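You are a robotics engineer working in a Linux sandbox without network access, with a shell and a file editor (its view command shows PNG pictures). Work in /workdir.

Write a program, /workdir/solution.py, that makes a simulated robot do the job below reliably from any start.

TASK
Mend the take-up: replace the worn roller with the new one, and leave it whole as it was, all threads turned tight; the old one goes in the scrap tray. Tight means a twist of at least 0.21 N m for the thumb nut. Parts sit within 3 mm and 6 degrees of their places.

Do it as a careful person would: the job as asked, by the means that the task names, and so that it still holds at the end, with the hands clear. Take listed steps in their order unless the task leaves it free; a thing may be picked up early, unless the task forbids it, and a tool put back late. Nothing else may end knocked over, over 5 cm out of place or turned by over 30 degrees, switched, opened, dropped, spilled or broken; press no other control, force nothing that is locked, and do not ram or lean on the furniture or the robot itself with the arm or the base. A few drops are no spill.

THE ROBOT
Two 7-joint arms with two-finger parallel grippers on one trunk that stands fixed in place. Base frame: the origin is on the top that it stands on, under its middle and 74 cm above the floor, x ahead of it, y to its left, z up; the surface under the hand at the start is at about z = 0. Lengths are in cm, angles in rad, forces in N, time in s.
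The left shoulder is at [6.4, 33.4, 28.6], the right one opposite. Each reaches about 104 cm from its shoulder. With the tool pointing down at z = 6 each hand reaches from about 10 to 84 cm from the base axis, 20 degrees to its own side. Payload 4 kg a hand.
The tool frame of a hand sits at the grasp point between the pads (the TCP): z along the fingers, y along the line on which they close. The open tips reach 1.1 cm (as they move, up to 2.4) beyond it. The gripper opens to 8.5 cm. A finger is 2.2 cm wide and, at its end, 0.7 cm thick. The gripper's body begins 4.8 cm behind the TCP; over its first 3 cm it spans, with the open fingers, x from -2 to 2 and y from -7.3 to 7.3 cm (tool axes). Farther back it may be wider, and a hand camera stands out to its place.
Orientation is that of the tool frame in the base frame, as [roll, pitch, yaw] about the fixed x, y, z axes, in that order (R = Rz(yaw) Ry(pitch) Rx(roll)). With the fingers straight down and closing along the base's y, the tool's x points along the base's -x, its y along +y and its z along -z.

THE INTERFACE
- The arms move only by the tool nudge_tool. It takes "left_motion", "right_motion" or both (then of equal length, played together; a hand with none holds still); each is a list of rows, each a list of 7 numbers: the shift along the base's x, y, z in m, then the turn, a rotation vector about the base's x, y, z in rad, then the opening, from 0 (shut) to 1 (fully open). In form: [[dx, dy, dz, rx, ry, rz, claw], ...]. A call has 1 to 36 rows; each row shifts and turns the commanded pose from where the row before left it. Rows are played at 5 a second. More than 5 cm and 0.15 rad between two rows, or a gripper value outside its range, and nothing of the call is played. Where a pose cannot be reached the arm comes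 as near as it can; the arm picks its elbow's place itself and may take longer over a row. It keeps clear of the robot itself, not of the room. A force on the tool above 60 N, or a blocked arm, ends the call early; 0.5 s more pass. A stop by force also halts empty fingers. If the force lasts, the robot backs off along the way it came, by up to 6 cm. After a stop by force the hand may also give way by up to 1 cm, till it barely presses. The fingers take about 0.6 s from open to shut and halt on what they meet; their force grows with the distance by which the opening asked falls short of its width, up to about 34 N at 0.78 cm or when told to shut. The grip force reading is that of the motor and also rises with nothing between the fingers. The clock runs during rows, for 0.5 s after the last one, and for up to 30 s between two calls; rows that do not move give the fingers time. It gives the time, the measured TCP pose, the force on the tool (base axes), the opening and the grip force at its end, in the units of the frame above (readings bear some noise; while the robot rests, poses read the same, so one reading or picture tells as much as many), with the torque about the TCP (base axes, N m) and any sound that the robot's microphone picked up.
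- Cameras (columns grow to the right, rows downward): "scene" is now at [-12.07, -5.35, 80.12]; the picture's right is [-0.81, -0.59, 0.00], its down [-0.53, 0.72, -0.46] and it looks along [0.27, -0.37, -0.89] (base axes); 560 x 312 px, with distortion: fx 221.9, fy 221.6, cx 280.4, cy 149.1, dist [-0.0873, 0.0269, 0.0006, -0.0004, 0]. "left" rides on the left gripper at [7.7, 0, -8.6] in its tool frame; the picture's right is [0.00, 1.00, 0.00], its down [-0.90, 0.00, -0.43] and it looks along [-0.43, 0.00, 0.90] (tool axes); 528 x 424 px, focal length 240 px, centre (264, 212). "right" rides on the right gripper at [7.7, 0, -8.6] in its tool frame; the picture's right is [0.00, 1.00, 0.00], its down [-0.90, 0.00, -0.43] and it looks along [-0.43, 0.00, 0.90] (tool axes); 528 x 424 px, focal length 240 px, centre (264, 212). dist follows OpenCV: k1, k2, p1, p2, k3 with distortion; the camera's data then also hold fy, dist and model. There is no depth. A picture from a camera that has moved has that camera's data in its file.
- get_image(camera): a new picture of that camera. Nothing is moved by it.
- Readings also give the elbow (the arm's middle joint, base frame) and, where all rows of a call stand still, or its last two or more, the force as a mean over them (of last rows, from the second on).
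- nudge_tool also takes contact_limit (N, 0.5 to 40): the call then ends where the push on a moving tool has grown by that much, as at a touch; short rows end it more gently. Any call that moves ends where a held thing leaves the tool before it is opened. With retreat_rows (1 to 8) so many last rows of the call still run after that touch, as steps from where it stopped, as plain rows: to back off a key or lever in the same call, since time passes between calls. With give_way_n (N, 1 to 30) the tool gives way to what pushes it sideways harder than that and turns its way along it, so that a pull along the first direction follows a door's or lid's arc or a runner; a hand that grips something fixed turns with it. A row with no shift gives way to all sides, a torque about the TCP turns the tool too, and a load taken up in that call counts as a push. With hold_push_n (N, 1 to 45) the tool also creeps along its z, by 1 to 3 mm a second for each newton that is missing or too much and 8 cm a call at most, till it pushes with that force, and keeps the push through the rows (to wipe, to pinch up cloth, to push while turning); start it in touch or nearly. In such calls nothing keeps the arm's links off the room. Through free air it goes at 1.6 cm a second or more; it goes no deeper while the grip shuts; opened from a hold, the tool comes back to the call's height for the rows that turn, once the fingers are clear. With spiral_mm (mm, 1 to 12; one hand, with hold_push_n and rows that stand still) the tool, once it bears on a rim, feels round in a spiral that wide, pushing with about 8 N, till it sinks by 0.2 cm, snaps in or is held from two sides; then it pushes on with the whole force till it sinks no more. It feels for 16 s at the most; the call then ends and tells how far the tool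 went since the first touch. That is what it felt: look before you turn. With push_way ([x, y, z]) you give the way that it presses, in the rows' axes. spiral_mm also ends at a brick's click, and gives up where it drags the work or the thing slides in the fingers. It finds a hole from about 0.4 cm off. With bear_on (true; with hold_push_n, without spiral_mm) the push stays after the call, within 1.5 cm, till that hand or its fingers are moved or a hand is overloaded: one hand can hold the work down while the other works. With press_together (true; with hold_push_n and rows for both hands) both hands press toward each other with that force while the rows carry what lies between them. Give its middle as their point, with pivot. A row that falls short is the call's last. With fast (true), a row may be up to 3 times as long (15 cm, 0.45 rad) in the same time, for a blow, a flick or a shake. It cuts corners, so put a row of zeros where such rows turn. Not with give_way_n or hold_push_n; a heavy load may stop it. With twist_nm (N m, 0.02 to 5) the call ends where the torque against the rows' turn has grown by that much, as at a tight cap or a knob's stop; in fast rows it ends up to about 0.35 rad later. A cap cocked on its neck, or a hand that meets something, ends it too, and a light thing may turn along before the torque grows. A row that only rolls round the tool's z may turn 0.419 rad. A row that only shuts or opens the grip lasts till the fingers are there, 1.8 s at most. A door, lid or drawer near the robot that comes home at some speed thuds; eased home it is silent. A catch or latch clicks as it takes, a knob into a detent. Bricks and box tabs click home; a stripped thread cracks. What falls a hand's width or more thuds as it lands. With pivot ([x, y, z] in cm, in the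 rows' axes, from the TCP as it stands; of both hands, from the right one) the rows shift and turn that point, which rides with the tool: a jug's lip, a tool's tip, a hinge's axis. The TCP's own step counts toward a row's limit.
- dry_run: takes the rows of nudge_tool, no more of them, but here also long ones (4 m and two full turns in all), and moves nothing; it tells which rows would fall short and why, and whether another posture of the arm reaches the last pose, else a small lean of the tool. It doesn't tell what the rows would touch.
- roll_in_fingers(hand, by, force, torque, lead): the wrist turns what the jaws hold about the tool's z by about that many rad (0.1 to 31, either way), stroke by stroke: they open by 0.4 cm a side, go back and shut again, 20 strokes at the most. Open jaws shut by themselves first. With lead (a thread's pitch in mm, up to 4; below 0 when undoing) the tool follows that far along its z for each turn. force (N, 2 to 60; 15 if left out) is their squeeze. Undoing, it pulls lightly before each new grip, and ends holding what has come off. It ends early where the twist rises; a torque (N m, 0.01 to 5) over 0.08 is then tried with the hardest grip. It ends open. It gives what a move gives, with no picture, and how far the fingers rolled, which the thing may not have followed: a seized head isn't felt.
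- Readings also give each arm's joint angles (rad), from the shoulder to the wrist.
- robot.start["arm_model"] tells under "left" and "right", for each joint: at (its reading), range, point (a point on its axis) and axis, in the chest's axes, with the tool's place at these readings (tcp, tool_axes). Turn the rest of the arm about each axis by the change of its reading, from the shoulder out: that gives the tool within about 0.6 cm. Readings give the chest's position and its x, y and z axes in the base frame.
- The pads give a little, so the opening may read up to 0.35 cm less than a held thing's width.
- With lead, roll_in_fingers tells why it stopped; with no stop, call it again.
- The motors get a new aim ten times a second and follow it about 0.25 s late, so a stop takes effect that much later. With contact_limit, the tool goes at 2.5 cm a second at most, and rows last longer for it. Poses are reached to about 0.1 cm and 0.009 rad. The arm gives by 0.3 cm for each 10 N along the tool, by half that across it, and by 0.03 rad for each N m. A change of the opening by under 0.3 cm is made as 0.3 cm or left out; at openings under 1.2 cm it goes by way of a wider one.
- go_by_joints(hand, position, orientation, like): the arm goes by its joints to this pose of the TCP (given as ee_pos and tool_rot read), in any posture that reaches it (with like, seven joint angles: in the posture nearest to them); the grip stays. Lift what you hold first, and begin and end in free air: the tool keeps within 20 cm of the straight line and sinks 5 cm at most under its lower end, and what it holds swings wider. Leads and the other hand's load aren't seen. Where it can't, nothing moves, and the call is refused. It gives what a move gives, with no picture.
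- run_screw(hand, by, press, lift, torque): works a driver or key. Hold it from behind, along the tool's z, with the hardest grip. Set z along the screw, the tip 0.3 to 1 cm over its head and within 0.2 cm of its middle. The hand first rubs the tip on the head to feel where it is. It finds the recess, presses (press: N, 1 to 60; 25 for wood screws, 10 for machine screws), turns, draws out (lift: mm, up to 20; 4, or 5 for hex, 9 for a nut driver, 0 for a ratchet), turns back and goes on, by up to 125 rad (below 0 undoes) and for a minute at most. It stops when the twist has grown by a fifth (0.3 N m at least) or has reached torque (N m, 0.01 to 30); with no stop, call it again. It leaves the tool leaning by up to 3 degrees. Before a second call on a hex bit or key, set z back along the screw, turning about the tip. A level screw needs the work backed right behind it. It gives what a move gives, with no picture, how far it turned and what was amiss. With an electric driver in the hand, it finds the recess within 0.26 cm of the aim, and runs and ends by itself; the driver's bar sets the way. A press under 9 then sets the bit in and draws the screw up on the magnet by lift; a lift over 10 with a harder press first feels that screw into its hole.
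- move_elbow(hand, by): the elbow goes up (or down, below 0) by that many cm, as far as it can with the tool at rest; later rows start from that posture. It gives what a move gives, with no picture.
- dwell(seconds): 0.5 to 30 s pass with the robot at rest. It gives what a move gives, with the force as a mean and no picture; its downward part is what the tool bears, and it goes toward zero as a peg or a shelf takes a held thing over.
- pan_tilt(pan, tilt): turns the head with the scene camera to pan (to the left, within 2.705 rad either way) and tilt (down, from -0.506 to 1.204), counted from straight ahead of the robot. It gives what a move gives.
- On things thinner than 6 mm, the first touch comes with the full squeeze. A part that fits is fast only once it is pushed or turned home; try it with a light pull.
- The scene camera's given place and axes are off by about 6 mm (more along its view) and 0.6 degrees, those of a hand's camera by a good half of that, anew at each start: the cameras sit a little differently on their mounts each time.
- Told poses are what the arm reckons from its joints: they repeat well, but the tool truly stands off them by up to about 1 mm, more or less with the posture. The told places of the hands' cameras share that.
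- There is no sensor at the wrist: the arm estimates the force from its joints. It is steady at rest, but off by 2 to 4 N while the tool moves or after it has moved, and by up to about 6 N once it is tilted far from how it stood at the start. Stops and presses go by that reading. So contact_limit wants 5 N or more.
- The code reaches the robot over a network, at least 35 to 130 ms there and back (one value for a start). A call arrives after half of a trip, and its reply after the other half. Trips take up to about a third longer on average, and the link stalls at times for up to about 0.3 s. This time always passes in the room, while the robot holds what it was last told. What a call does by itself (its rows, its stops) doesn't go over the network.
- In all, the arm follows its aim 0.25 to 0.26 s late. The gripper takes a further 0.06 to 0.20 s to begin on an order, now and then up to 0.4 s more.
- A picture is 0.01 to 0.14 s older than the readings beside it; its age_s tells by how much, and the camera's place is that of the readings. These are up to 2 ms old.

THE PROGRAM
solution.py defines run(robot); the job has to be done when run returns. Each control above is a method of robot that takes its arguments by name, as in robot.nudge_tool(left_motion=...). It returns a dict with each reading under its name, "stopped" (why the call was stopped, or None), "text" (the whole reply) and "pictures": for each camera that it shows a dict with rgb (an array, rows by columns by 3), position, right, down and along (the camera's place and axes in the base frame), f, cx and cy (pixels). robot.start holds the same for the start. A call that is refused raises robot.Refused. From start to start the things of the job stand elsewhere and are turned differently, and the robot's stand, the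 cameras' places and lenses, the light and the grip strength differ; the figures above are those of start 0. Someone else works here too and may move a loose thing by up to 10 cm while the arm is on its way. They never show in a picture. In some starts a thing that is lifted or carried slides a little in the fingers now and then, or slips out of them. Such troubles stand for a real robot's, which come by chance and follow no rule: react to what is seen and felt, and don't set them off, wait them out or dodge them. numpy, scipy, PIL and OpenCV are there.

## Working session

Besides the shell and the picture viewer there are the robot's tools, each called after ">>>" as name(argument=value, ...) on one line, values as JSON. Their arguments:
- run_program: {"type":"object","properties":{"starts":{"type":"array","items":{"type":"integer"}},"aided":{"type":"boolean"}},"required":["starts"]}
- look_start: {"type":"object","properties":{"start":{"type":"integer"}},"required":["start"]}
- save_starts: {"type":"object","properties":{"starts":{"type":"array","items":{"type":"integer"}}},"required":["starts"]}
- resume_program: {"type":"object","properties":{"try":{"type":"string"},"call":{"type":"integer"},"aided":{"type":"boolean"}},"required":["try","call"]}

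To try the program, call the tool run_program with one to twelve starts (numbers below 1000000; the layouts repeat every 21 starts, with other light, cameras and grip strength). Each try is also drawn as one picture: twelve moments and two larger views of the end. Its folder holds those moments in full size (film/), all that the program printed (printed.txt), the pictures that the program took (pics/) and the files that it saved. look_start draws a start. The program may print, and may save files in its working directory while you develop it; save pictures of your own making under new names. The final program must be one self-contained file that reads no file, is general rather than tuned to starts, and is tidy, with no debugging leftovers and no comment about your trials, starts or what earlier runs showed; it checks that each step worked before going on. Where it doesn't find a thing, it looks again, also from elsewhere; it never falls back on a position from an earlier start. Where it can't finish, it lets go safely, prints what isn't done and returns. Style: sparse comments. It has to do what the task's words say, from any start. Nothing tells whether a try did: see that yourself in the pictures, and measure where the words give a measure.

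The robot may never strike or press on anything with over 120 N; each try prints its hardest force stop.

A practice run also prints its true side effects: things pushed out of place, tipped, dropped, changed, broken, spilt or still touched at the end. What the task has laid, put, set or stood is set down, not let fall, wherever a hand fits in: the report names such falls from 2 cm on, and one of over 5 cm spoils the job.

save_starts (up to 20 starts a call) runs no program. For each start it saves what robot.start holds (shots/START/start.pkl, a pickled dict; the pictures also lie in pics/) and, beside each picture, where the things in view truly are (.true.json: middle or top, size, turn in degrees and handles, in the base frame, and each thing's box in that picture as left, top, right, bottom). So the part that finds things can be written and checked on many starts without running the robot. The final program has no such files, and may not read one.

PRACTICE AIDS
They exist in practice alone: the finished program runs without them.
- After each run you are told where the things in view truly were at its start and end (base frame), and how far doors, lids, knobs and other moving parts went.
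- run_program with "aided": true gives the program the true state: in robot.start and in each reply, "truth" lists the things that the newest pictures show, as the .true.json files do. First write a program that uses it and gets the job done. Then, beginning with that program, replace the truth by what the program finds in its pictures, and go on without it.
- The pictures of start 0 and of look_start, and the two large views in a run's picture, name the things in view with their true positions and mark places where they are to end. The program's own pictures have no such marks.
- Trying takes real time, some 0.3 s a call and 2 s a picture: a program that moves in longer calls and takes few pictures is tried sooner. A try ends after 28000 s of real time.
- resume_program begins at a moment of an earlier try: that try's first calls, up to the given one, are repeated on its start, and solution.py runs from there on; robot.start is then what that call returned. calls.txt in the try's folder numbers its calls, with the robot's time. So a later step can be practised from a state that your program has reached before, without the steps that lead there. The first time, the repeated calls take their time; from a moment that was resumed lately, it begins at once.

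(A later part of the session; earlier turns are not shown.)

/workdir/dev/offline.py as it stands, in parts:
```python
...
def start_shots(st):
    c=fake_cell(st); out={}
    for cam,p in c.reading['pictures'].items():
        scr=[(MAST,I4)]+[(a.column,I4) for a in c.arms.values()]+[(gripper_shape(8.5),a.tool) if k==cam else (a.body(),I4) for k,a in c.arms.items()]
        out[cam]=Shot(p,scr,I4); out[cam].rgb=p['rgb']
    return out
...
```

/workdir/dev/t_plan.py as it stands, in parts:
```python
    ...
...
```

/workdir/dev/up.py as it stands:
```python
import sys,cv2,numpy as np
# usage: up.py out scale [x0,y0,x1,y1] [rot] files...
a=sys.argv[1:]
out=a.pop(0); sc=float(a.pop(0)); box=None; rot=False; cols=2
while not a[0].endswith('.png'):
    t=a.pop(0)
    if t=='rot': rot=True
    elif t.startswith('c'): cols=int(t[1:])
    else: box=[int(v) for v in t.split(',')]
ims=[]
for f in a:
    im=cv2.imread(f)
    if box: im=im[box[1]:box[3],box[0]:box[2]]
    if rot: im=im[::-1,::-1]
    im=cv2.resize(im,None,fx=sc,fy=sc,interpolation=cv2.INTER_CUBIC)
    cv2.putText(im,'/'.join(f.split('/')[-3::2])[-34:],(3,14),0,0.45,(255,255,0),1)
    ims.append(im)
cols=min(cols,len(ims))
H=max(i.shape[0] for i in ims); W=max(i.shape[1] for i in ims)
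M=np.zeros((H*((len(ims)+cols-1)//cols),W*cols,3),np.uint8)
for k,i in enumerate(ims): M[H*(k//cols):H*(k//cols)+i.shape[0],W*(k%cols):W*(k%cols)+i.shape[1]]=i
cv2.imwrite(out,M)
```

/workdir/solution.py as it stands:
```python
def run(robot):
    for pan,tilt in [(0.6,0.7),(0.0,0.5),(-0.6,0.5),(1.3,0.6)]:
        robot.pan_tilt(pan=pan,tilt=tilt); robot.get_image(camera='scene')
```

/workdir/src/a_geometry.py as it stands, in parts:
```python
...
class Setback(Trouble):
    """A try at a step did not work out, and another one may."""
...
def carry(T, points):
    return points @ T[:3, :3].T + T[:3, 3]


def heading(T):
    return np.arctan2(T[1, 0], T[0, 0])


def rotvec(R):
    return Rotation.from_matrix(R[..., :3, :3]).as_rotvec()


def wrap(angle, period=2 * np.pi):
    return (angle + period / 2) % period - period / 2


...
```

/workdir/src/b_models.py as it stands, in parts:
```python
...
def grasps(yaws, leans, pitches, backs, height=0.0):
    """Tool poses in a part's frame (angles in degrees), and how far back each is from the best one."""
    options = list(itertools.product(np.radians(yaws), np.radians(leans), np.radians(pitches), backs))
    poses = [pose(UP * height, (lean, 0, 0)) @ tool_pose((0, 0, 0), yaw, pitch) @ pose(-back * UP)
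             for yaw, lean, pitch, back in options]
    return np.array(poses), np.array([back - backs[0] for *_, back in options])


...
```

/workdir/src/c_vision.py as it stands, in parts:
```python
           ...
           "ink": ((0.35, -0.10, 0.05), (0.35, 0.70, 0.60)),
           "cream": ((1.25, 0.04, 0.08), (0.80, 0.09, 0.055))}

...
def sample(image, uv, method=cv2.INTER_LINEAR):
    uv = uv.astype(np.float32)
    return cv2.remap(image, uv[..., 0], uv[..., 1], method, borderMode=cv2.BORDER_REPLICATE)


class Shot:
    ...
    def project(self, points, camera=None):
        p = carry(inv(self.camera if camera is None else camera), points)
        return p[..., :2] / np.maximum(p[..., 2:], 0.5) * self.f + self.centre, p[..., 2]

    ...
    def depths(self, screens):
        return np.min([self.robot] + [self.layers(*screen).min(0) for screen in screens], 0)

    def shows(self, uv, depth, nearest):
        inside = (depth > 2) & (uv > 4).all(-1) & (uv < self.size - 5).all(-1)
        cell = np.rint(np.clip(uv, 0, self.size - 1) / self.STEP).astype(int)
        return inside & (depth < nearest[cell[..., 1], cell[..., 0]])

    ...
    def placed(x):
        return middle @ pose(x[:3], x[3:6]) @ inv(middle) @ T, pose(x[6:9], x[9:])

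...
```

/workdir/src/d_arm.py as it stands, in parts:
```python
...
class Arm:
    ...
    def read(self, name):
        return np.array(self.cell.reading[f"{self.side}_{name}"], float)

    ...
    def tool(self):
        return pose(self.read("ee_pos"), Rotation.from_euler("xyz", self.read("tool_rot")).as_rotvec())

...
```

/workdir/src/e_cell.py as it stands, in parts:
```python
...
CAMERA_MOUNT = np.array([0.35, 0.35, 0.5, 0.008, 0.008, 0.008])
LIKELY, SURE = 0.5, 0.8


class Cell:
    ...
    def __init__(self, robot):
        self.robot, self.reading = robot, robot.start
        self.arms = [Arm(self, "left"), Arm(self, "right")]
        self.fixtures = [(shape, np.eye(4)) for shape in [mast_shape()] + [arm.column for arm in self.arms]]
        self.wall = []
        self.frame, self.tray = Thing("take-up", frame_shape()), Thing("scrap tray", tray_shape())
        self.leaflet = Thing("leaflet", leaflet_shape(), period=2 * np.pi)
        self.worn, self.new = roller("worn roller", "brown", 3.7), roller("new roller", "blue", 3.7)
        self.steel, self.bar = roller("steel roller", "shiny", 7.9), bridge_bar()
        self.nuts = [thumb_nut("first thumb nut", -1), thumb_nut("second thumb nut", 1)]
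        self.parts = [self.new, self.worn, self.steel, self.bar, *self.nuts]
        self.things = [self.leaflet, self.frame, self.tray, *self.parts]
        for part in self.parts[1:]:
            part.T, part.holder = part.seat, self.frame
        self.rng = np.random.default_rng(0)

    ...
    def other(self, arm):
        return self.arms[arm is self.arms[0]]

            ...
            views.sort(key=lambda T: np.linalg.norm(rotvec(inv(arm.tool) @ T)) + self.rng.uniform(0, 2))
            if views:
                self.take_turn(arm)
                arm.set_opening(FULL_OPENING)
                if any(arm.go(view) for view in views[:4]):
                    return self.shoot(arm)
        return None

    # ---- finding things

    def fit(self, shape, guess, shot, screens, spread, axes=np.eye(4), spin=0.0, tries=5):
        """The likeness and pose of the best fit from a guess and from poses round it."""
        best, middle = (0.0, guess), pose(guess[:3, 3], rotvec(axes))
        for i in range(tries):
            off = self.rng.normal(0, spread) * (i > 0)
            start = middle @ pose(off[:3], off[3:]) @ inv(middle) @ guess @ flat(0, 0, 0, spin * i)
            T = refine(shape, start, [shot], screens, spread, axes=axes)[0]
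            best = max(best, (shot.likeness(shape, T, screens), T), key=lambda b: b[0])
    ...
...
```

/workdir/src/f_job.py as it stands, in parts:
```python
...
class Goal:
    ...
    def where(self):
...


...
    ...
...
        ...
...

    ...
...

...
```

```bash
        spread = IN_HAND if held else IN_FRAME if thing.holder else ON_BENCH
        likeness, T = self.fit(thing.shape, thing.where, shot, self.placed(thing), spread,
                               thing.holder.tool if held else np.eye(4), np.pi / 12 * (thing in self.nuts))
        if likeness > LIKELY:
            thing.put(T, thing.holder)
        return likeness > LIKELY

    def spot(self, thing, shots, around, radius):
        """Search pictures for a thing that rests on the bench."""
        model, screens, finds = self.whole() if thing is self.frame else thing, self.screens(thing), []
        for shot in shots:
            for score, guess in shot.candidates(model, screens, around, radius):
                likeness, T = self.fit(model.shape, guess, shot, screens, ON_BENCH * (1, 1, 2, 1, 1, 1.5),
                                       spin=np.pi / 12 * (thing in self.nuts), tries=3)
                finds += [(likeness * score, T)] * (likeness > LIKELY)
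                if likeness > SURE:
                    break
        if not finds:
            return False
        T = max(finds, key=lambda f: f[0])[1]
        if thing.T is not None and thing.period == np.pi and abs(wrap(heading(T) - heading(thing.where))) > np.pi / 2:
            T = T @ flat(0, 0, 0, np.pi)
        thing.put(T)
        return True

    def find(self, thing, shots=(), hands=True):
        """Search these pictures for a thing, then look wherever it could still be hidden."""
        known = thing.T is not None
        around, radius = (thing.where[:3, 3], 30) if known else (np.array([22.0, 0, 0]), 62)
        steps = np.arange(-radius, radius + 1, 4.0)
        unseen = corners(around[0] + steps, around[1] + steps, (2,))
        unseen = unseen[np.linalg.norm((unseen - around)[:, :2], axis=1) < radius]
        for shape, T in self.fixtures + self.wall + self.screens(thing):
            unseen = unseen[shape.distance(carry(inv(T), unseen), 2) > 1]
        pending = list(shots)
        for attempt in range(14):
            if pending and self.spot(thing, pending, around, radius):
                return
            for shot in pending:
                uv, depth = shot.project(unseen)
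                margin = np.ones((5, 5))
                sharp = thing.size * shot.f > 18 * depth
                unseen = unseen[~(sharp & shot.shows(uv, depth, cv2.erode(shot.depths(self.screens(thing)), margin)))]
            if not len(unseen):
                break
            near = np.linalg.norm(unseen[:, None] - unseen, axis=2) < 10
            focus = around if known or self.frame.T is None else self.frame.T[:3, 3]
            best = (near.sum(1) ** 0.5 * np.exp(-np.linalg.norm(unseen - focus, axis=1) / (0.3 * radius))).argmax()
            shot = self.look_at(unseen[best], 18 + thing.size) if hands else self.glance(unseen[best])
            pending, unseen = [shot] * bool(shot), unseen[np.linalg.norm(unseen - unseen[best], axis=1) > 5]
        raise Trouble(f"the {thing.name} is nowhere to be seen")

    def confirm(self, thing, shot):
        """True if a thing is still about where it was; if not, it is found anew."""
        before = thing.where
        if not self.track(thing, shot):
            self.find(thing, [shot])
        return gap(before, thing.where) < 1.5 and np.linalg.norm(rotvec(inv(before) @ thing.where)[:2]) < 0.2

    def calibrate(self, arm):
        """Learn how a hand's camera sits on its mount from views round the take-up."""
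        model, shots, yaws = self.whole(), [], []
        self.take_turn(arm)
        for _ in range(4):
            views = self.views(arm, carry(self.frame.T, 7 * UP), 15)
            views = [T for T in views if all(abs(wrap(heading(T) - yaw)) > 1.1 for yaw in yaws)]
            views.sort(key=lambda T: 9 * (1 + T[2, 2]) + 0.2 * abs(wrap(heading(T) - heading(arm.tool))))
            if not any(arm.go(view) for view in views[:4]):
                break
            shot = self.shoot(arm)
            if not self.spot(self.frame, [shot], self.frame.T[:3, 3], 4):
                self.find(self.frame, [shot])
                raise Setback("the take-up is not where it was")
            shots.append(shot)
            yaws.append(heading(arm.tool))
        if len(shots) < 2:
            raise Setback("there is no good view of the take-up")
        level = flat(*self.frame.T[:2, 3], 0, heading(self.frame.T))
        T, fix = refine(model.shape, level, shots, self.screens(self.frame), (1, 1, 0.03, 0.001, 0.001, 0.1),
                        (12, 9, 6, 4, 3, 2, 2), camera_spread=CAMERA_MOUNT)
        self.frame.T, arm.camera_fix = T, arm.camera_fix @ fix
        for shot in shots:
            shot.camera = shot.camera @ fix
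        if min(shot.likeness(model.shape, T, self.screens(self.frame)) for shot in shots) < LIKELY:
            raise Setback("the views of the take-up do not agree")

    def survey(self):
        pictures = self.robot.start["pictures"]
        shots = [self.develop(pictures["scene"], None)] + [self.develop(pictures[a.side], a) for a in self.arms]
        self.find(self.leaflet, shots, hands=False)
        self.wall = self.wall_behind(self.leaflet)
        self.find(self.frame, shots, hands=False)
        for arm in self.arms:
            arm.rest = self.resting_pose(arm)
        self.find(self.tray, shots)
        self.find(self.new, shots)

    def wall_behind(self, leaflet):
        """Nothing is known to be free behind the leaflet, but for the room the hands start in."""
        balls = hand_balls(FULL_OPENING)
        hands = max((carry(inv(leaflet.T) @ a.tool, balls[:, :3])[:, 1] + balls[:, 3]).max() for a in self.arms)
        back, top = leaflet.shape.high[1:]
        return [(Shape([box((-150, 150), (back - 2, 60), (0, top - 2), drawn=False),
                        box((-150, 150), (max(back, hands + 1), 60), (0, 150), drawn=False)]), leaflet.T)]

    def resting_pose(self, arm):
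        """A pose high up near the arm's start, well clear of the take-up and of the other arm."""
        start = arm.tool
        steps = np.arange(-16, 17, 4)
        T = np.array([tool_pose((x, y, 38), yaw) for x in start[0, 3] + steps for y in start[1, 3] + steps
                      for yaw in np.arange(0, 2 * np.pi, np.pi / 6)])
        room = np.minimum(arm.posture(T)[2], arm.clearance(T, self.obstacles(arm), FULL_OPENING))
        apart = np.linalg.norm(T[:, :2, 3] - self.frame.T[:2, 3], axis=1)
        outward = (T[:, :2, 0] * unit(T[:, :2, 3] - arm.shoulder[:2])).sum(1)
        return T[(5 * np.minimum(room, 4) + 0.2 * np.minimum(apart, 45) + outward).argmax()]
E
cat > src/f_job.py <<'E'


# ---------------------------------------------------------------- the job

TIGHT, ENOUGH = 0.36, 0.27


class Goal:
    """Poses where a part may go: in a base thing's frame, or on the bare bench."""

    def __init__(self, poses, base=None, costs=0.0):
        self.poses, self.base = np.array(poses).reshape(-1, 4, 4), base
        self.costs = np.zeros(len(self.poses)) + costs

    @property
    def where(self):
        return self.poses if self.base is None else self.base.T @ self.poses


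class Job(Cell):
    worker = None

    # ---- choosing arms, grasps and places

    def stand_off(self, part, base):
        """How far the open hand backs away from a part to look at it."""
        return 8.0 if base is not self.frame else max(8.0, 16.5 - part.seat[2, 3])

    def effort(self, arm, part, tools, base):
        """How awkward it is to hold a part at each of these tool poses; inf where it cannot be done."""
        back = pose(-UP * self.stand_off(part, base))
        cost = 6 * np.arccos(np.clip(-tools[:, 2, 2], -1, 1)) + 6 * np.abs(tools[:, 2, 1])
        good = (tools[:, 2, 2] < -0.55) & (np.abs(tools[:, 2, 1]) < 0.45)
        slack = np.minimum(arm.posture(tools[good])[2], arm.posture(tools[good] @ back)[2])
        cost[good] += 0.4 * np.maximum(3 - slack, 0)
        good[good] = slack > 0
        lifted = [p for p in self.parts if base is self.frame and p.holder is base and p.T[2, 3] > part.seat[2, 3] + 2]
        obstacles = self.obstacles(arm, part, *lifted, at_rest=True)
        floor = 0.4 if base is self.tray else 0.0
        good[good] = arm.clearance(tools[good], [], part.width) > floor + 0.15
        room = np.minimum(*[arm.clearance(T[good], obstacles, part.width + 2.2, table=False)
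                            for T in (tools, tools @ back)])
        cost[good] += 1.5 * np.maximum(2.5 - room, 0)
        good[good] = room > (0.3 if base else 0.8)
        return np.where(good, cost, np.inf)

    def free_places(self, part, attitudes=None):
        """Bare places between things that stand on the bench, so that they lie on it too."""
        feet = [carry(T, shape_corners(shape)) for shape, T in self.fixtures[1:] + self.placed()]
        feet = np.vstack([ring(5, 8)] + [f[f[:, 2] < 1, :2] for f in feet])
        sides = ConvexHull(feet).equations
        places = corners(*[np.arange(a, b, 2.0) for a, b in zip(feet.min(0), feet.max(0))], (0,))
        booked = [(p.shape, p.booked) for p in self.parts if p.booked is not None and p is not part]
        others = self.fixtures + self.wall + self.placed(part) + booked

        def room(points):
            edge = -(points[..., :2] @ sides[:, :2].T + sides[:, 2]).max(-1) + 2
            return np.min([edge] + [shape.distance(carry(inv(T), points), 7) for shape, T in others], 0)

        places = places[room(places + UP) > 4]
        turns = [flat(0, 0, 0, yaw) @ rest for rest in attitudes or part.attitudes[:1]
                 for yaw in np.arange(0, 2 * np.pi, np.pi / 6)]
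        T = np.tile(turns, (len(places), 1, 1))
        T[:, :3, 3] += np.repeat(places, len(turns), 0)
        outline = part.bulk[part.bulk[:, 2] == part.bulk[:, 2].min()] * (1, 1, 0)
        free = room(np.einsum("nij,mj->nmi", T[:, :3, :3], outline) + T[:, None, :3, 3]).min(1)
        way = np.linalg.norm(T[:, :2, 3] - part.where[:2, 3], axis=1)
        return Goal(T[free > 2.5], costs=(0.12 * way + 0.7 * np.maximum(5 - free, 0))[free > 2.5])

    def best_grasps(self, arm, part, where, base, count):
        cost = self.effort(arm, part, where @ part.grasps, base) + 2 * part.grasp_costs
        return [(part.grasps[i], cost[i]) for i in np.argsort(cost)[:count] if cost[i] < np.inf]

    def moves(self, part, goal, count):
        """For each of the goal's poses the easiest way there in one go: cost, arm and grasp."""
        cost, ways = np.full(len(goal.poses), np.inf), np.empty(len(goal.poses), object)
        for arm in self.arms:
            if arm is self.worker or goal.base is not self.frame and part.holder is not self.frame:
                for grasp, first in self.best_grasps(arm, part, part.where, part.holder, count):
                    total = first + goal.costs + 3 * (arm is not self.worker)
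                    useful = total < cost
                    total[useful] += self.effort(arm, part, goal.where[useful] @ grasp, goal.base)
                    for i in np.flatnonzero(total < cost):
                        cost[i], ways[i] = total[i], (arm, grasp)
        return cost, ways

    def plan(self, part, goal):
        """Arm, grasp and goal of the next move: straight there, or to a place for changing the grasp."""
        cost, ways = self.moves(part, goal, 8 if len(goal.poses) > 100 else 60)
        if cost.min(initial=np.inf) > 14:
            stops = self.free_places(part, part.attitudes)
            first, first_ways = self.moves(part, stops, 10)
            onward = np.full(len(first), np.inf)
            for arm in [self.worker] if goal.base is self.frame else self.arms:
                for where in goal.where[np.argsort(goal.costs)[:3]]:
                    for grasp, last in self.best_grasps(arm, part, where, goal.base, 6):
                        open_ = first + last < (first + onward).min(initial=np.inf)
                        onward[open_] = np.minimum(
                            onward[open_], last + self.effort(arm, part, stops.poses[open_] @ grasp, None))
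            if (first + onward).min(initial=np.inf) < cost.min(initial=np.inf) - 4:
                cost, ways, goal = first + onward, first_ways, stops
        if cost.min(initial=np.inf) == np.inf:
            raise Trouble(f"no arm can take the {part.name} where it has to go")
        return *ways[cost.argmin()], Goal(goal.poses[cost.argmin()], goal.base)

    def book_places(self):
        """Share out the bench beforehand, the choosiest parts first."""
        for part in (self.worn, self.bar, self.steel, *self.nuts):
            places, upright = self.free_places(part), part.grasps[0]
            cost = places.costs + self.effort(self.worker, part, places.poses @ upright, None)
            if part is self.worn:
                helper = self.other(self.worker)
                cost += np.minimum(*[self.effort(helper, part, places.poses @ flat(0, 0, 0, turn) @ upright, None)
                                     for turn in (0, np.pi)])
            if cost.min(initial=np.inf) < np.inf:
                part.booked = places.poses[cost.argmin()]

    # ---- picking up and setting down

    def back_off(self, arm, by):
        arm.slide(arm.tool @ pose(-by * UP), 1.5)

    def approach(self, arm, part, grasp):
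        """Bring the open hand over a part and check that the part is there."""
        self.take_turn(arm)
        arm.set_opening(part.width + 2.2)
        back = pose(-UP * self.stand_off(part, part.holder))
        if not arm.go(part.where @ grasp @ back, then=part.where @ grasp):
            part.grasp_costs = part.grasp_costs + 4 * (np.abs(part.grasps - grasp).max((1, 2)) < 0.3)
            raise Setback(f"the {arm.side} arm cannot get at the {part.name}")
        shot, planned = self.shoot(arm), part.where
        if part.holder is self.frame and not self.confirm(self.frame, shot) or not self.confirm(part, shot):
            raise Setback(f"the {part.name} is not where it was")
        if part in self.nuts:
            grasp = inv(part.where) @ pose(part.where[:3, 3] - planned[:3, 3]) @ planned @ grasp
        tool = part.where @ grasp
        arm.slide(tool @ pose(-3.5 * UP), 1.5)
        arm.settle(tool @ pose(-3.5 * UP), 0.08)
        arm.slide(tool, 0.4, contact_limit=7)
        if gap(arm.tool, tool) > 0.4:
            self.back_off(arm, self.stand_off(part, part.holder) - gap(arm.tool, tool))
            raise Setback(f"the fingers met something on their way to the {part.name}")

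    def grip(self, arm, part):
        arm.set_opening(0)
        if abs(arm.width - part.width) > 0.45:
            arm.set_opening(part.width + 2.2)
            self.back_off(arm, self.stand_off(part, part.holder))
            raise Setback(f"the fingers missed the {part.name}")

    def lift(self, arm, part):
        """Lift the gripped part clear; False, with the fingers open again, if it holds fast."""
        base, start, where = part.holder, arm.tool, part.where
        top = STUD_TOP + 1.5 - part.shape.low[2] if base is self.frame else where[2, 3] + (4.5 if base else 2.5)
        part.put(where, arm)
        part.T[1, 3], arm.load = 0, part
        limit = 6 if part in self.nuts else 14
        if arm.slide(raised(start, 0.9), 0.15, contact_limit=limit) and \
                arm.slide(raised(start, top - where[2, 3]), 0.5, contact_limit=limit + 4):
            return True
        arm.slide(start, 0.3, contact_limit=10)
        arm.load = None
        part.put(where, base)
        arm.set_opening(part.width + 2.2)
        return False

    def aim(self, arm, part, goal):
        """Look at the held part and at what it goes into; returns the tool pose that puts it there."""
        shot = self.shoot(arm)
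        if not self.track(part, shot):
            likeness, T = self.fit(part.shape, part.where, shot, self.placed(part), 3 * IN_HAND, arm.tool, tries=20)
            if likeness > LIKELY:
                part.put(T, arm)
        if goal.base and not self.track(goal.base, shot):
            if not self.spot(goal.base, [shot], goal.base.T[:3, 3], 14):
                raise Setback(f"the {goal.base.name} is not where it was")
        where = goal.where[0]
        if part in self.nuts:
            where = min((where @ flat(0, 0, 0, a) for a in np.radians(np.arange(360))),
                        key=lambda T: np.linalg.norm(rotvec(inv(T @ inv(part.T)) @ arm.tool)))
        return where @ inv(part.T)

    def set_down(self, arm, part, goal):
        """Carry the held part to its goal and lower it there until it rests."""
        seated = goal.base is self.frame
        height = goal.where[0][2, 3]
        over = STUD_TOP + 1.5 - part.shape.low[2] - height if seated else 5.0 if goal.base else 2.5
        tool = goal.where[0] @ inv(part.T)
        for _ in range(3):
            if not arm.go(raised(tool, over), then=tool):
                raise Setback(f"the {arm.side} arm cannot bring the {part.name} to its place")
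            tool, before = self.aim(arm, part, goal), tool
            if gap(tool, before) < 1.5:
                break
        if self.effort(arm, part, tool[None], goal.base)[0] == np.inf and goal.base:
            raise Setback(f"the {part.name} sits badly in the fingers")
        over = part.entry + 0.5 - height if seated else 0.8
        for attempt in range(8 if seated else 1):
            arm.slide(raised(tool, over), 1.0, contact_limit=10)
            if seated:
                tool = self.aim(arm, part, goal)
                tool[:2, 3] += 0.05 * np.sqrt(attempt) * np.array([np.cos(2.4 * attempt), np.sin(2.4 * attempt)])
                arm.settle(raised(tool, over))
            if self.lower(arm, part, tool):
                return
        arm.slide(raised(arm.tool, 3), 1.0)
        raise Setback(f"the {part.name} did not go down into its place")

    def lower(self, arm, part, tool):
        """Lower until the part bears; True if it got as far as it should."""
        for limit in (6, 9):
            left = arm.tool[2, 3] - tool[2, 3]
            rows = np.r_[[-0.4] * int(max(left - 0.4, 0) / 0.4), [-0.12] * 10]
            if limit == 6 and left > 2:
                rows = np.r_[[-0.2] * 8, rows[4:]]
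            arm.play([[0, 0, z / 100, 0, 0, 0, arm.claw] for z in rows], contact_limit=limit)
            if arm.tool[2, 3] - tool[2, 3] < 0.3:
                return True
        return False

    def release(self, arm, part, base):
        """Open, back away and check that the part stays."""
        arm.let_go()
        arm.set_opening(part.width + 1.6)
        part.put(part.where, base)
        self.back_off(arm, self.stand_off(part, base))
        shot = self.shoot(arm)
        if base is self.frame:
            self.confirm(self.frame, shot)
        if not self.confirm(part, shot):
            raise Setback(f"the {part.name} did not stay where it was put")

    def recover(self, part):
        """After a setback: empty the hands, and find the part again."""
        for arm in self.arms:
            if arm.load:
                self.put_aside(arm)
        for arm in self.arms:
            if gap(arm.tool, part.where) < 8:
                arm.set_opening(part.width + 2.2)
                self.back_off(arm, 8)
        arm = min(self.arms, key=lambda a: gap(a.tool, part.where))
        self.confirm(part, self.shoot(arm))

    def put_aside(self, arm):
        part = arm.load
        places = self.free_places(part, part.attitudes)
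        cost = places.costs + self.effort(arm, part, places.poses @ inv(part.T), None)
        self.set_down(arm, part, Goal(places.poses[cost.argmin()]))
        self.release(arm, part, None)

    def move(self, part, target):
        """Bring a part to the goal that `target` gives, whatever happens to it on the way."""
        for _ in range(10):
            try:
                goal = target(part)
                arm, grasp, stop = self.plan(part, goal)
                self.approach(arm, part, grasp)
                self.grip(arm, part)
                if not self.lift(arm, part):
                    self.back_off(arm, self.stand_off(part, part.holder))
                    if part in self.nuts and part.holder is self.frame:
                        self.unscrew(part, 1)
                    continue
                self.set_down(arm, part, stop)
                self.release(arm, part, stop.base)
                if stop.base is goal.base:
                    part.booked = None
                    return
            except Setback as setback:
                print(f"Trying again: {setback}.")
                self.recover(part)
        raise Trouble(f"the {part.name} could not be brought to its place")

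    def in_tray(self, part):
        shifts = (0, -1, 1)
        poses = [flat(x, y, 0.4, yaw) @ part.attitudes[0] for x in (0, -1.5, 1.5) for y in (0,) for yaw in (0, np.pi)]
        return Goal(poses, self.tray, [np.linalg.norm(T[:2, 3]) for T in poses])

    def in_frame(self, part):
        if part in self.nuts:
            return Goal([raised(part.seat, THREAD) @ flat(0, 0, 0, a) for a in np.arange(0, 2 * np.pi, np.pi / 6)],
                        self.frame)
        return Goal([part.seat, part.seat @ flat(0, 0, 0, np.pi)], self.frame, (0, 0 if part is self.new else 3))

    # ---- turning the nuts

    def take_nut(self, nut, sense):
        """Put the open fingers round a nut on its stud; returns the stroke that they can turn it by."""
        arm, step = self.worker, np.pi / 8
        yaws = np.arange(16) * step
        grasps = np.array([inv(nut.where) @ tool_pose(nut.where[:3, 3] + 1.7 * UP, yaw) for yaw in yaws])
        cost = self.effort(arm, nut, nut.where @ grasps, self.frame)
        for count in (8, 6, 4, 3, 2):
            worst = np.max([np.roll(cost, -sense * i) for i in range(count + 1)], 0)
            if worst.min() < (1.5 if count > 4 else np.inf):
                self.approach(arm, nut, grasps[worst.argmin()])
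                return count * step
        raise Trouble(f"there is no room to turn the {nut.name}")

    def turning(self, angle, rise, claw, step=np.pi / 8):
        count = int(np.ceil(abs(angle) / step - 1e-6))
        heights = np.diff(np.linspace(0, rise, count + 1).round(2)) / 100
        return [[0, 0, z, 0, 0, angle / count, claw] for z in heights]

    def unscrew(self, nut, turns=6):
        arm = self.worker
        stroke, opened = self.take_nut(nut, 1), (nut.width + 1.2) / FULL_OPENING
        for _ in range(int(np.ceil(2 * np.pi * turns / stroke - 1e-6))):
            rise = float(np.clip(nut.seat[2, 3] + THREAD - nut.T[2, 3], 0, PITCH * stroke / (2 * np.pi)))
            self.grip(arm, nut)
            arm.play(self.turning(stroke, rise, 0) + arm.still())
            arm.play(self.turning(1e-9, 0, opened) + self.turning(-stroke, 0, opened))
            nut.T = raised(nut.T, rise)
        self.back_off(arm, 8)

    def tighten(self, nut):
        arm = self.worker
        stroke, opened = self.take_nut(nut, -1), (nut.width + 1.2) / FULL_OPENING
        for i in range(int(2 * np.pi * 9 / stroke)):
            sink = PITCH * stroke / (2 * np.pi)
            self.grip(arm, nut)
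            start, slack = arm.tool, arm.read("wrist_torque")[2]
            near = i * stroke > 2 * np.pi * 4
            arm.play(self.turning(-stroke, -sink, 0, 0.12 if near else np.pi / 8), twist_nm=TIGHT)
            twist = arm.read("wrist_torque")[2] - slack
            print("  stroke", i, round(twist, 2), round(slack, 2), arm.read("contact_force"), arm.tool[2, 3], self.reading["stopped"])
            arm.set_opening(nut.width + 1.2)
            if twist > ENOUGH:
                nut.T = nut.seat
                self.back_off(arm, 8)
                return
            turned = (heading(start) - heading(arm.tool) + 0.2) % (2 * np.pi) - 0.2
            arm.play(self.turning(turned, 0, opened))
        raise Trouble(f"the {nut.name} does not get tight")

    # ---- from start to end

    def retry(self, action, *arguments):
        for _ in range(3):
            try:
                return action(*arguments)
            except Setback as setback:
                print(f"Trying again: {setback}.")
        return action(*arguments)

    def prepare(self):
        self.survey()
        self.worker = max(self.arms, key=lambda arm: np.linalg.norm((arm.shoulder - self.frame.T[:3, 3])[:2]))
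        self.retry(self.calibrate, self.worker)
        self.book_places()

    def take_off(self, nut):
        self.retry(self.unscrew, nut)
        self.move(nut, self.free_places)

    def put_on(self, nut):
        self.move(nut, self.in_frame)
        self.retry(self.tighten, nut)

    def steps(self):
        yield "find the things", self.prepare
        for nut in self.nuts:
            yield f"take off the {nut.name}", functools.partial(self.take_off, nut)
        for part in (self.bar, self.steel):
            yield f"take out the {part.name}", functools.partial(self.move, part, self.free_places)
        yield "put the worn roller in the scrap tray", functools.partial(self.move, self.worn, self.in_tray)
        for part in (self.new, self.steel, self.bar):
            yield f"put in the {part.name}", functools.partial(self.move, part, self.in_frame)
        for nut in self.nuts:
            yield f"screw the {nut.name} on tight", functools.partial(self.put_on, nut)

    def stand_down(self):
        for arm in self.arms:
            arm.go(arm.rest)


def run(robot):
    job = Job(robot)
    steps = list(job.steps())
    try:
        while steps:
            steps[0][1]()
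            steps.pop(0)
        print("The take-up is mended.")
    except (Trouble, robot.Refused) as trouble:
        print(f"Stopped: {trouble}. Not done: {'; '.join(name for name, _ in steps)}.")
    job.stand_down()
E
python3 - <<'E'
s=open('/workdir/src/f_job.py').read()
s=s.replace("shape_corners(shape)","shape.corners"); open('/workdir/src/f_job.py','w').write(s)
s=open('/workdir/src/a_geometry.py').read()
s=s.replace('''        points = np.vstack([s.corners for s in solids])
        self.low, self.high = points.min(0), points.max(0)''','''        self.corners = np.vstack([s.corners for s in solids])
        self.low, self.high = self.corners.min(0), self.corners.max(0)''')
open('/workdir/src/a_geometry.py','w').write(s)
s=open('/workdir/src/b_models.py').read()
s=s.replace('''        points = np.vstack([s.corners for s in shape.solids])
''','').replace("carry(T, points)[:, 2].min()","carry(T, shape.corners)[:, 2].min()")
open('/workdir/src/b_models.py','w').write(s)
E
cat >> dev/offline.py <<'E'
for f in('e_cell','f_job'): exec(compile(open(f'/workdir/src/{f}.py').read(),f,'exec'))
def true_job(st):
    r=Fake(); r.start=pickle.load(open(f'/workdir/shots/{st}/start.pkl','rb')); j=Job(r); t=truth(st)
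    j.leaflet.T,j.frame.T,j.tray.T,j.new.T=[t[k] for k in('take-up leaflet','take-up frame','scrap tray','new roller')]
    j.wall=j.wall_behind(j.leaflet)
    for a in j.arms: a.rest=j.resting_pose(a)
    j.worker=max(j.arms,key=lambda arm:np.linalg.norm((arm.shoulder-j.frame.T[:3,3])[:2])); return j
E
cat > dev/t_plan.py <<'E'
exec(open('/workdir/dev/offline.py').read())
for st in map(int,sys.argv[1:]):
    t0=time.time(); j=true_job(st); im=np.full((440,400,3),255,np.uint8); px=lambda P:np.c_[(50-P[:,1])*3.5,(75-P[:,0])*3.5].astype(np.int32)
    def draw(sh,T,col): cv2.polylines(im,[cv2.convexHull(px(carry(T,sh.corners[carry(T,sh.corners)[:,2]<15])))],True,col,1)
    for sh,T in j.fixtures+j.placed(*j.parts[1:]): draw(sh,T,(0,0,0))
    for a in j.arms: p=px(carry(a.rest,np.array([[0,0,0],[8,0,0.]]))); cv2.arrowedLine(im,tuple(p[0]),tuple(p[1]),(150,150,150),2)
    j.book_places(); line=f'{st} '+''.join('B' if p.booked is not None else '-' for p in j.parts[1:])
    seq=[(j.nuts[0],j.free_places),(j.nuts[1],j.free_places),(j.bar,j.free_places),(j.steel,j.free_places),(j.worn,j.in_tray),(j.new,j.in_frame),(j.steel,j.in_frame),(j.bar,j.in_frame),(j.nuts[0],j.in_frame),(j.nuts[1],j.in_frame)]
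    tilt=lambda T:round(np.degrees(np.arccos(-T[2,2]+1e-12-2e-12)))
    try:
      for part,tg in seq:
        for k in range(3):
            g=tg(part); arm,G,stop=j.plan(part,g); a=part.where@G; part.put(stop.where[0],stop.base); b=part.where@G
            line+=f' {part.name[:3]}{arm.side[0].upper()}{tilt(a)}/{tilt(b)}'
            if stop.base is not j.frame:
                draw(part.shape,part.where,{'wor':(0,80,160),'new':(255,0,0),'bri':(0,200,220),'ste':(120,120,120)}.get(part.name[:3],(255,0,255)))
            if stop.base is g.base: part.booked=None; break
    except Trouble as e: line+=' FAIL '+str(e)
    cv2.putText(im,str(st),(5,20),0,0.7,(0,0,255),2); cv2.imwrite(f'/tmp/plan{st}.png',im[:330]); print(line,'%.0fs'%(time.time()-t0))
E
export OMP_NUM_THREADS=1 OPENBLAS_NUM_THREADS=1; time (python3 dev/t_plan.py 0 1 2 14 > /tmp/o1 & python3 dev/t_plan.py 8 19 10 16 > /tmp/o2; wait; cat /tmp/o1 /tmp/o2)
```

```text
0 BBBBB firL0/0 secL0/0 briL0/0 steL0/0 worL0/0 worR0/0 newR0/0 newL0/0 steL0/0 briL0/0 firL0/0 secL0/0 4s
1 B-BBB firL0/0 secL0/0 briL0/0 steL8/8 worL0/0 worR0/0 newL14/14 steL8/8 briL0/0 firL0/0 secL0/0 2s
2 BBBBB firL0/0 secL0/0 briL0/0 steL0/0 worL0/0 worR0/0 newR25/25 newL0/0 steL0/0 briL0/0 firL0/0 secL0/0 4s
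14 -BBB- firL0/0 FAIL no arm can take the second thumb nut where it has to go 1s
8 BBBBB firR0/0 secR0/0 briR0/0 steR8/8 worR12/12 newR24/24 steR8/8 briR0/0 firR0/0 secR0/0 3s
19 BBBBB firR0/0 secR0/0 briR0/0 steR0/0 worR12/12 newR14/14 steR0/0 briR0/0 firR0/0 secR0/0 2s
10 BBBBB firL0/0 secL0/0 briL0/0 steL0/0 worL0/0 worR0/0 newL0/0 steL0/0 briL0/0 firL0/0 secL0/0 3s
16 B-BBB firL0/0 secL0/0 briL0/0 steL8/8 worL0/0 worR0/0 newR0/0 newL0/0 steL8/8 briL0/0 firL0/0 secL0/0 3s
real	0m12.882s
user	0m23.030s
sys	0m0.372s
```

```bash
cd /workdir && python3 dev/up.py /tmp/b.png 0.9 c4 /tmp/plan{0,1,2,14,8,19,10,16}.png
```

```text
(no output)
```

View /tmp/b.png

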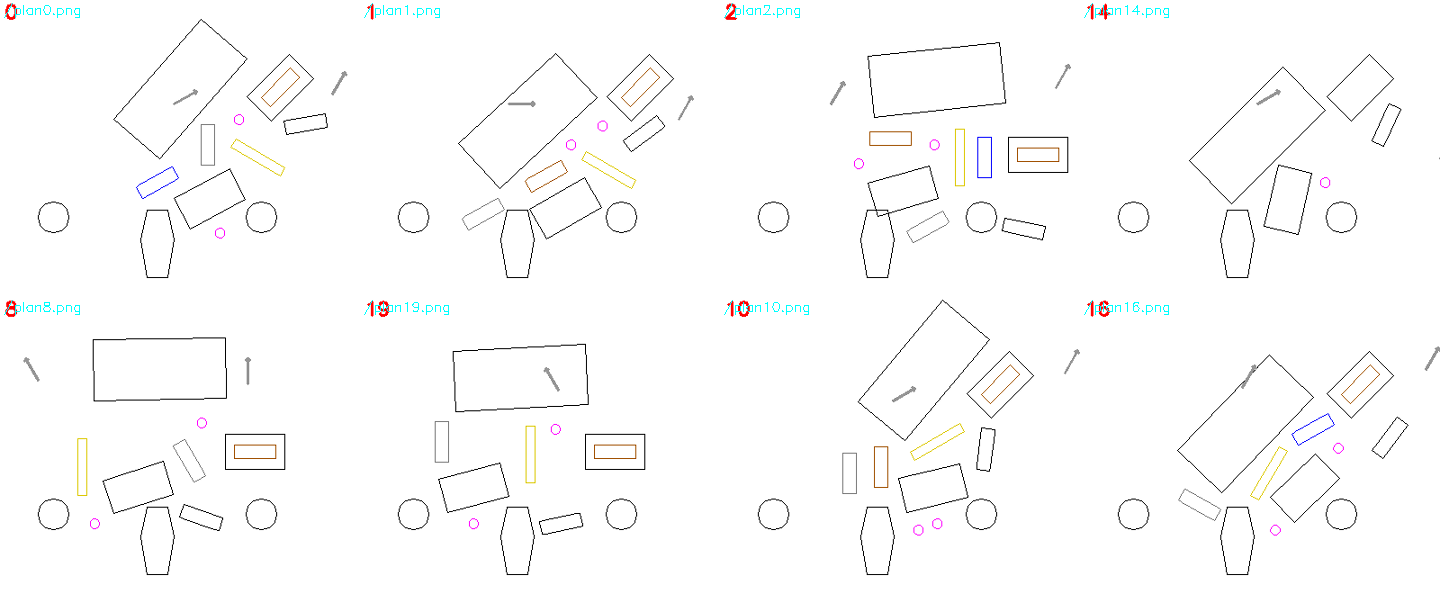

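```bash
cd /workdir && python3 - <<'E'
s=open('src/c_vision.py').read()
s=s.replace('''           "cream":''','''           "bench": ((1.1, 0.0, 0.0), (0.75, 0.11, 0.11)),
           "cream":''')
open('src/c_vision.py','w').write(s)
s=open('src/e_cell.py').read()
s=s.replace('''LIKELY, SURE = 0.5, 0.8
''','''LIKELY, SURE = 0.5, 0.8
GROUND = np.insert(np.dstack(np.meshgrid(*[np.arange(-80.0, 81)] * 2)), 2, 0, axis=2)
''')
s=s.replace('''        self.rng = np''','''        self.bench_votes = np.zeros(GROUND.shape[:2], np.float32)
        self.rng = np''')
s=s.replace('''    # ---- finding things
''','''    def map_bench(self, shots):
        for shot in shots:
            uv, depth = shot.project(GROUND)
            seen = shot.shows(uv, depth, cv2.erode(shot.depths(self.placed()), np.ones((3, 3))))
            self.bench_votes += np.minimum(sample(shot.signs["bench"], uv), 0.6) * seen

    def bench_margins(self):
        """How far each place is from the end of what was seen as bench or lies between things on it."""
        feet = np.vstack([carry(T, shape.corners) for shape, T in self.fixtures + self.placed()])
        sides = ConvexHull(feet[feet[:, 2] < 1, :2]).equations
        between_things = (GROUND[..., :2] @ sides[:, :2].T + sides[:, 2]).max(-1) < 1
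        bench = np.uint8(between_things | (cv2.medianBlur(self.bench_votes, 5) > 0.2))
        pieces = cv2.connectedComponents(cv2.morphologyEx(bench, cv2.MORPH_OPEN, np.ones((7, 7))))[1]
        return cv2.distanceTransform(np.uint8(pieces == np.median(pieces[between_things])), cv2.DIST_L2, 5)

    # ---- finding things
''')
s=s.replace('''            raise Setback("the views of the take-up do not agree")
''','''            raise Setback("the views of the take-up do not agree")
        self.map_bench(shots)
''')
s=s.replace('''        self.find(self.new, shots)
''','''        self.find(self.new, shots)
        self.map_bench(shots)
''')
open('src/e_cell.py','w').write(s)
s=open('src/f_job.py').read()
old=s[s.index('        """Bare places between'):s.index('        booked = [')]
s=s.replace(old,'''        """Bare places on the bench, the near and roomy ones at the least cost."""
        margins = self.bench_margins()
        places = GROUND[::2, ::2][margins[::2, ::2] > 4]
''')
s=s.replace('''            edge = -(points[..., :2] @ sides[:, :2].T + sides[:, 2]).max(-1) + 2
''','''            cell = np.clip(np.rint(points - GROUND[0, 0]).astype(int), 0, len(GROUND) - 1)
            edge = margins[cell[..., 1], cell[..., 0]] - 1
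''')
s=s.replace('''        places = places[room(places + UP) > 4]
''','''        places = places[(room(places + UP) > 4) & (np.linalg.norm(places - self.frame.T[:3, 3], axis=1) < 42)]
''')
old=s[s.index('            places, upright = self.free'):s.index('            if cost.min(initial=np.inf) < np.inf:')]
s=s.replace(old,'''            places = self.free_places(part)
            holds = [grasp for grasp, _ in self.best_grasps(self.worker, part, part.where, self.frame, 4)]
            cost = places.costs + self.least_effort(self.worker, part, places.poses, holds)
            if part is self.worn:
                good = cost < np.inf
                cost[good] += self.least_effort(self.other(self.worker), part, places.poses[good],
                                                part.grasps[part.grasp_costs == 0][::2])
''')
s=s.replace('''    def free_places(''','''    def least_effort(self, arm, part, places, holds):
        return np.min([np.full(len(places), np.inf)] + [self.effort(arm, part, places @ G, None) for G in holds], 0)

    def free_places(''')
open('src/f_job.py','w').write(s)
s=open('dev/t_plan.py').read()
s=s.replace("    def draw(","    j.map_bench(start_shots(st).values()); m=j.bench_margins(); im[cv2.remap(m,*np.float32(np.meshgrid(np.arange(400),np.arange(440))[::-1]*np.array(-1/3.5)+np.array([75+80,50+80])[:,None,None]),cv2.INTER_NEAREST)>0]=(200,230,200)\n    def draw(")
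s=s.replace("im[:330]","im[:400]")
open('dev/t_plan.py','w').write(s)
E
cat > dev/debug.py <<'E'


# ---- practice logging
import time as _time
_LOG = open("log.txt", "w")
_J = [None]
_TRUTH = [[]]
_print = print
def log(*a):
    _LOG.write("%6.1f " % _J[0].reading["time_s"] + " ".join(str(x) for x in a) + "\n"); _LOG.flush()
def print(*a):
    log("PRINT", *a)
    if not str(a[0]).startswith(" "): _print("%.0f" % _J[0].reading["time_s"], *a)
def _r(v, n=2): return np.round(v, n).tolist()
def _err(t):
    key = {"take-up": "take-up frame", "leaflet": "take-up leaflet"}.get(t.name, "thumb nut" if "nut" in t.name else t.name)
    W = t.where
    c = [o for o in _TRUTH[0] if o["name"] == key and "centre" in o]
    if not c: return "at %s" % _r(W[:3, 3])
    o = min(c, key=lambda o: np.linalg.norm(np.array(o["centre"])[:2] - W[:2, 3]))
    d = W[:3, 3] - o["centre"]
    if not isinstance(t, Part): d[2] = W[2, 3]
    return "at %s err %s yaw %.1f tilt %.1f/%s" % (_r(W[:3, 3], 1), _r(d), np.degrees(wrap(heading(W) - np.radians(o["yaw"]), t.period)), np.degrees(np.arccos(min(1, W[2, 2]))), o.get("tilt"))
def _wrap(cls, name, after=None, before=None):
    f = getattr(cls, name)
    def g(self, *a, **k):
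        if before: before(self, *a, **k)
        r = f(self, *a, **k)
        if after: after(self, r, *a, **k)
        return r
    setattr(cls, name, g)
_L = [0]
class _Spy:
    def __init__(s, r): s._r = r; s.start = r.start; s.Refused = r.Refused; _TRUTH[0] = r.start.get("truth", []); s.n = 0
    def __getattr__(s, k):
        f = getattr(s._r, k)
        def g(**a):
            r = f(**a); s.n += 1
            if k == "get_image": _TRUTH[0] = r.get("truth", []); log("pic", s.n, a["camera"])
            elif k == "dry_run":
                if "every row is in reach" not in r["text"]: log("dry", r["text"][:200].replace("\n", " "))
            else:
                extra = [l for l in r["text"].split("\n") if not l.startswith(("left", "right", "chest", "head", "time_s", "stopped", "stops so"))]
                if r["stopped"] or extra or "out of reach" in r["text"]: log("call", s.n, (r["stopped"] or "")[:95], extra)
            return r
        return g
_init = Job.__init__
def _new_init(self, robot):
    _J[0] = self; _init(self, _Spy(robot))
Job.__init__ = _new_init
_wrap(Cell, "fit", lambda s, r, *a, **k: _L.__setitem__(0, r[0]))
_wrap(Cell, "track", lambda s, r, t, shot: log(" track", t.name, r, "L%.2f" % _L[0], _err(t), "rel %s" % _r(np.r_[t.T[:3, 3], rotvec(t.T) * (t.holder is s.frame)]) if t.holder else ""))
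_wrap(Cell, "spot", lambda s, r, t, *a: log(" spot", t.name, r, "L%.2f" % _L[0], _err(t) if r else ""))
_wrap(Cell, "calibrate", lambda s, r, arm: log("calibrated", _r(arm.camera_fix[:3, 3]), _r(np.degrees(rotvec(arm.camera_fix))), _err(s.frame)))
_wrap(Job, "plan", lambda s, r, p, g: log("PLAN call", s.robot.n, p.name, r[0].side, "tilt", _r(np.degrees(np.arccos(min(1, -(p.where @ r[1])[2, 2]))), 0), "to", _r(r[2].where[0][:3, 3], 1), r[2].base and r[2].base.name))
_wrap(Job, "lower", lambda s, r, arm, p, tool: log(" lower", r, _r(arm.tool[:3, 3] - tool[:3, 3]), _r(arm.read("contact_force"), 1)))
_wrap(Job, "lift", lambda s, r, arm, p: log(" lift", r, arm.width, arm.read("gripper_force")))
_wrap(Job, "take_nut", lambda s, r, *a: log("NUT call", s.robot.n, "stroke", _r(np.degrees(r), 0)))
_wrap(Arm, "go", lambda s, r, goal, then=None: log(" go", s.side, r, _r(goal[:3, 3], 0), "off %.2f" % gap(s.tool, goal), "elbow", _r(s.read("elbow"), 0)) if not r or gap(s.tool, goal) > 0.3 else None)
E
cat > dev/build.sh <<'E'
#!/bin/bash
cd /workdir; cat src/[a-f]_*.py "$@" > solution.py; python3 -m py_compile solution.py && rm -rf __pycache__
E
chmod +x dev/build.sh; dev/build.sh dev/debug.py
export OMP_NUM_THREADS=1 OPENBLAS_NUM_THREADS=1; time (python3 dev/t_plan.py 0 1 2 14 > /tmp/o1 & python3 dev/t_plan.py 8 19 10 16 > /tmp/o2; wait; cat /tmp/o1 /tmp/o2); python3 dev/up.py /tmp/b.png 0.9 c4 /tmp/plan{0,1,2,14,8,19,10,16}.png
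```

```text
0 BBBBB firL0/0 secL0/0 briL0/0 steL0/0 worL0/0 worR0/0 newR0/0 newL0/0 steL0/0 briL0/0 firL0/0 secL0/0 7s
1 BBBBB firL0/0 secL0/0 briL0/0 steL0/0 worL0/0 worR8/8 newL14/14 steL0/0 briL0/0 firL0/0 secL0/0 4s
2 BBBBB firL0/0 secL0/0 briL0/0 steL0/0 worL0/0 worR0/0 newR25/25 newL0/0 steL0/0 briL0/0 firL0/0 secL0/0 11s
14 B-BBB firL0/0 secL0/0 briL0/0 steL8/8 worL0/0 worR8/8 newR8/8 newL0/0 steL8/8 briL0/0 firL0/0 secL0/0 3s
8 BBBBB firR0/0 secR0/0 briR0/0 steR8/8 worR12/12 newR24/24 steR8/8 briR0/0 firR0/0 secR0/0 6s
19 BBBBB firR0/0 secR0/0 briR0/0 steR0/0 worR12/12 newR14/14 steR0/0 briR0/0 firR0/0 secR0/0 5s
10 BBBBB firL0/0 secL0/0 briL0/0 steL0/0 worL0/0 worR0/0 newL0/0 steL0/0 briL0/0 firL0/0 secL0/0 5s
16 BBBB- firL0/0 FAIL no arm can take the second thumb nut where it has to go 3s
real	0m25.098s
user	0m44.245s
sys	0m0.463s
```

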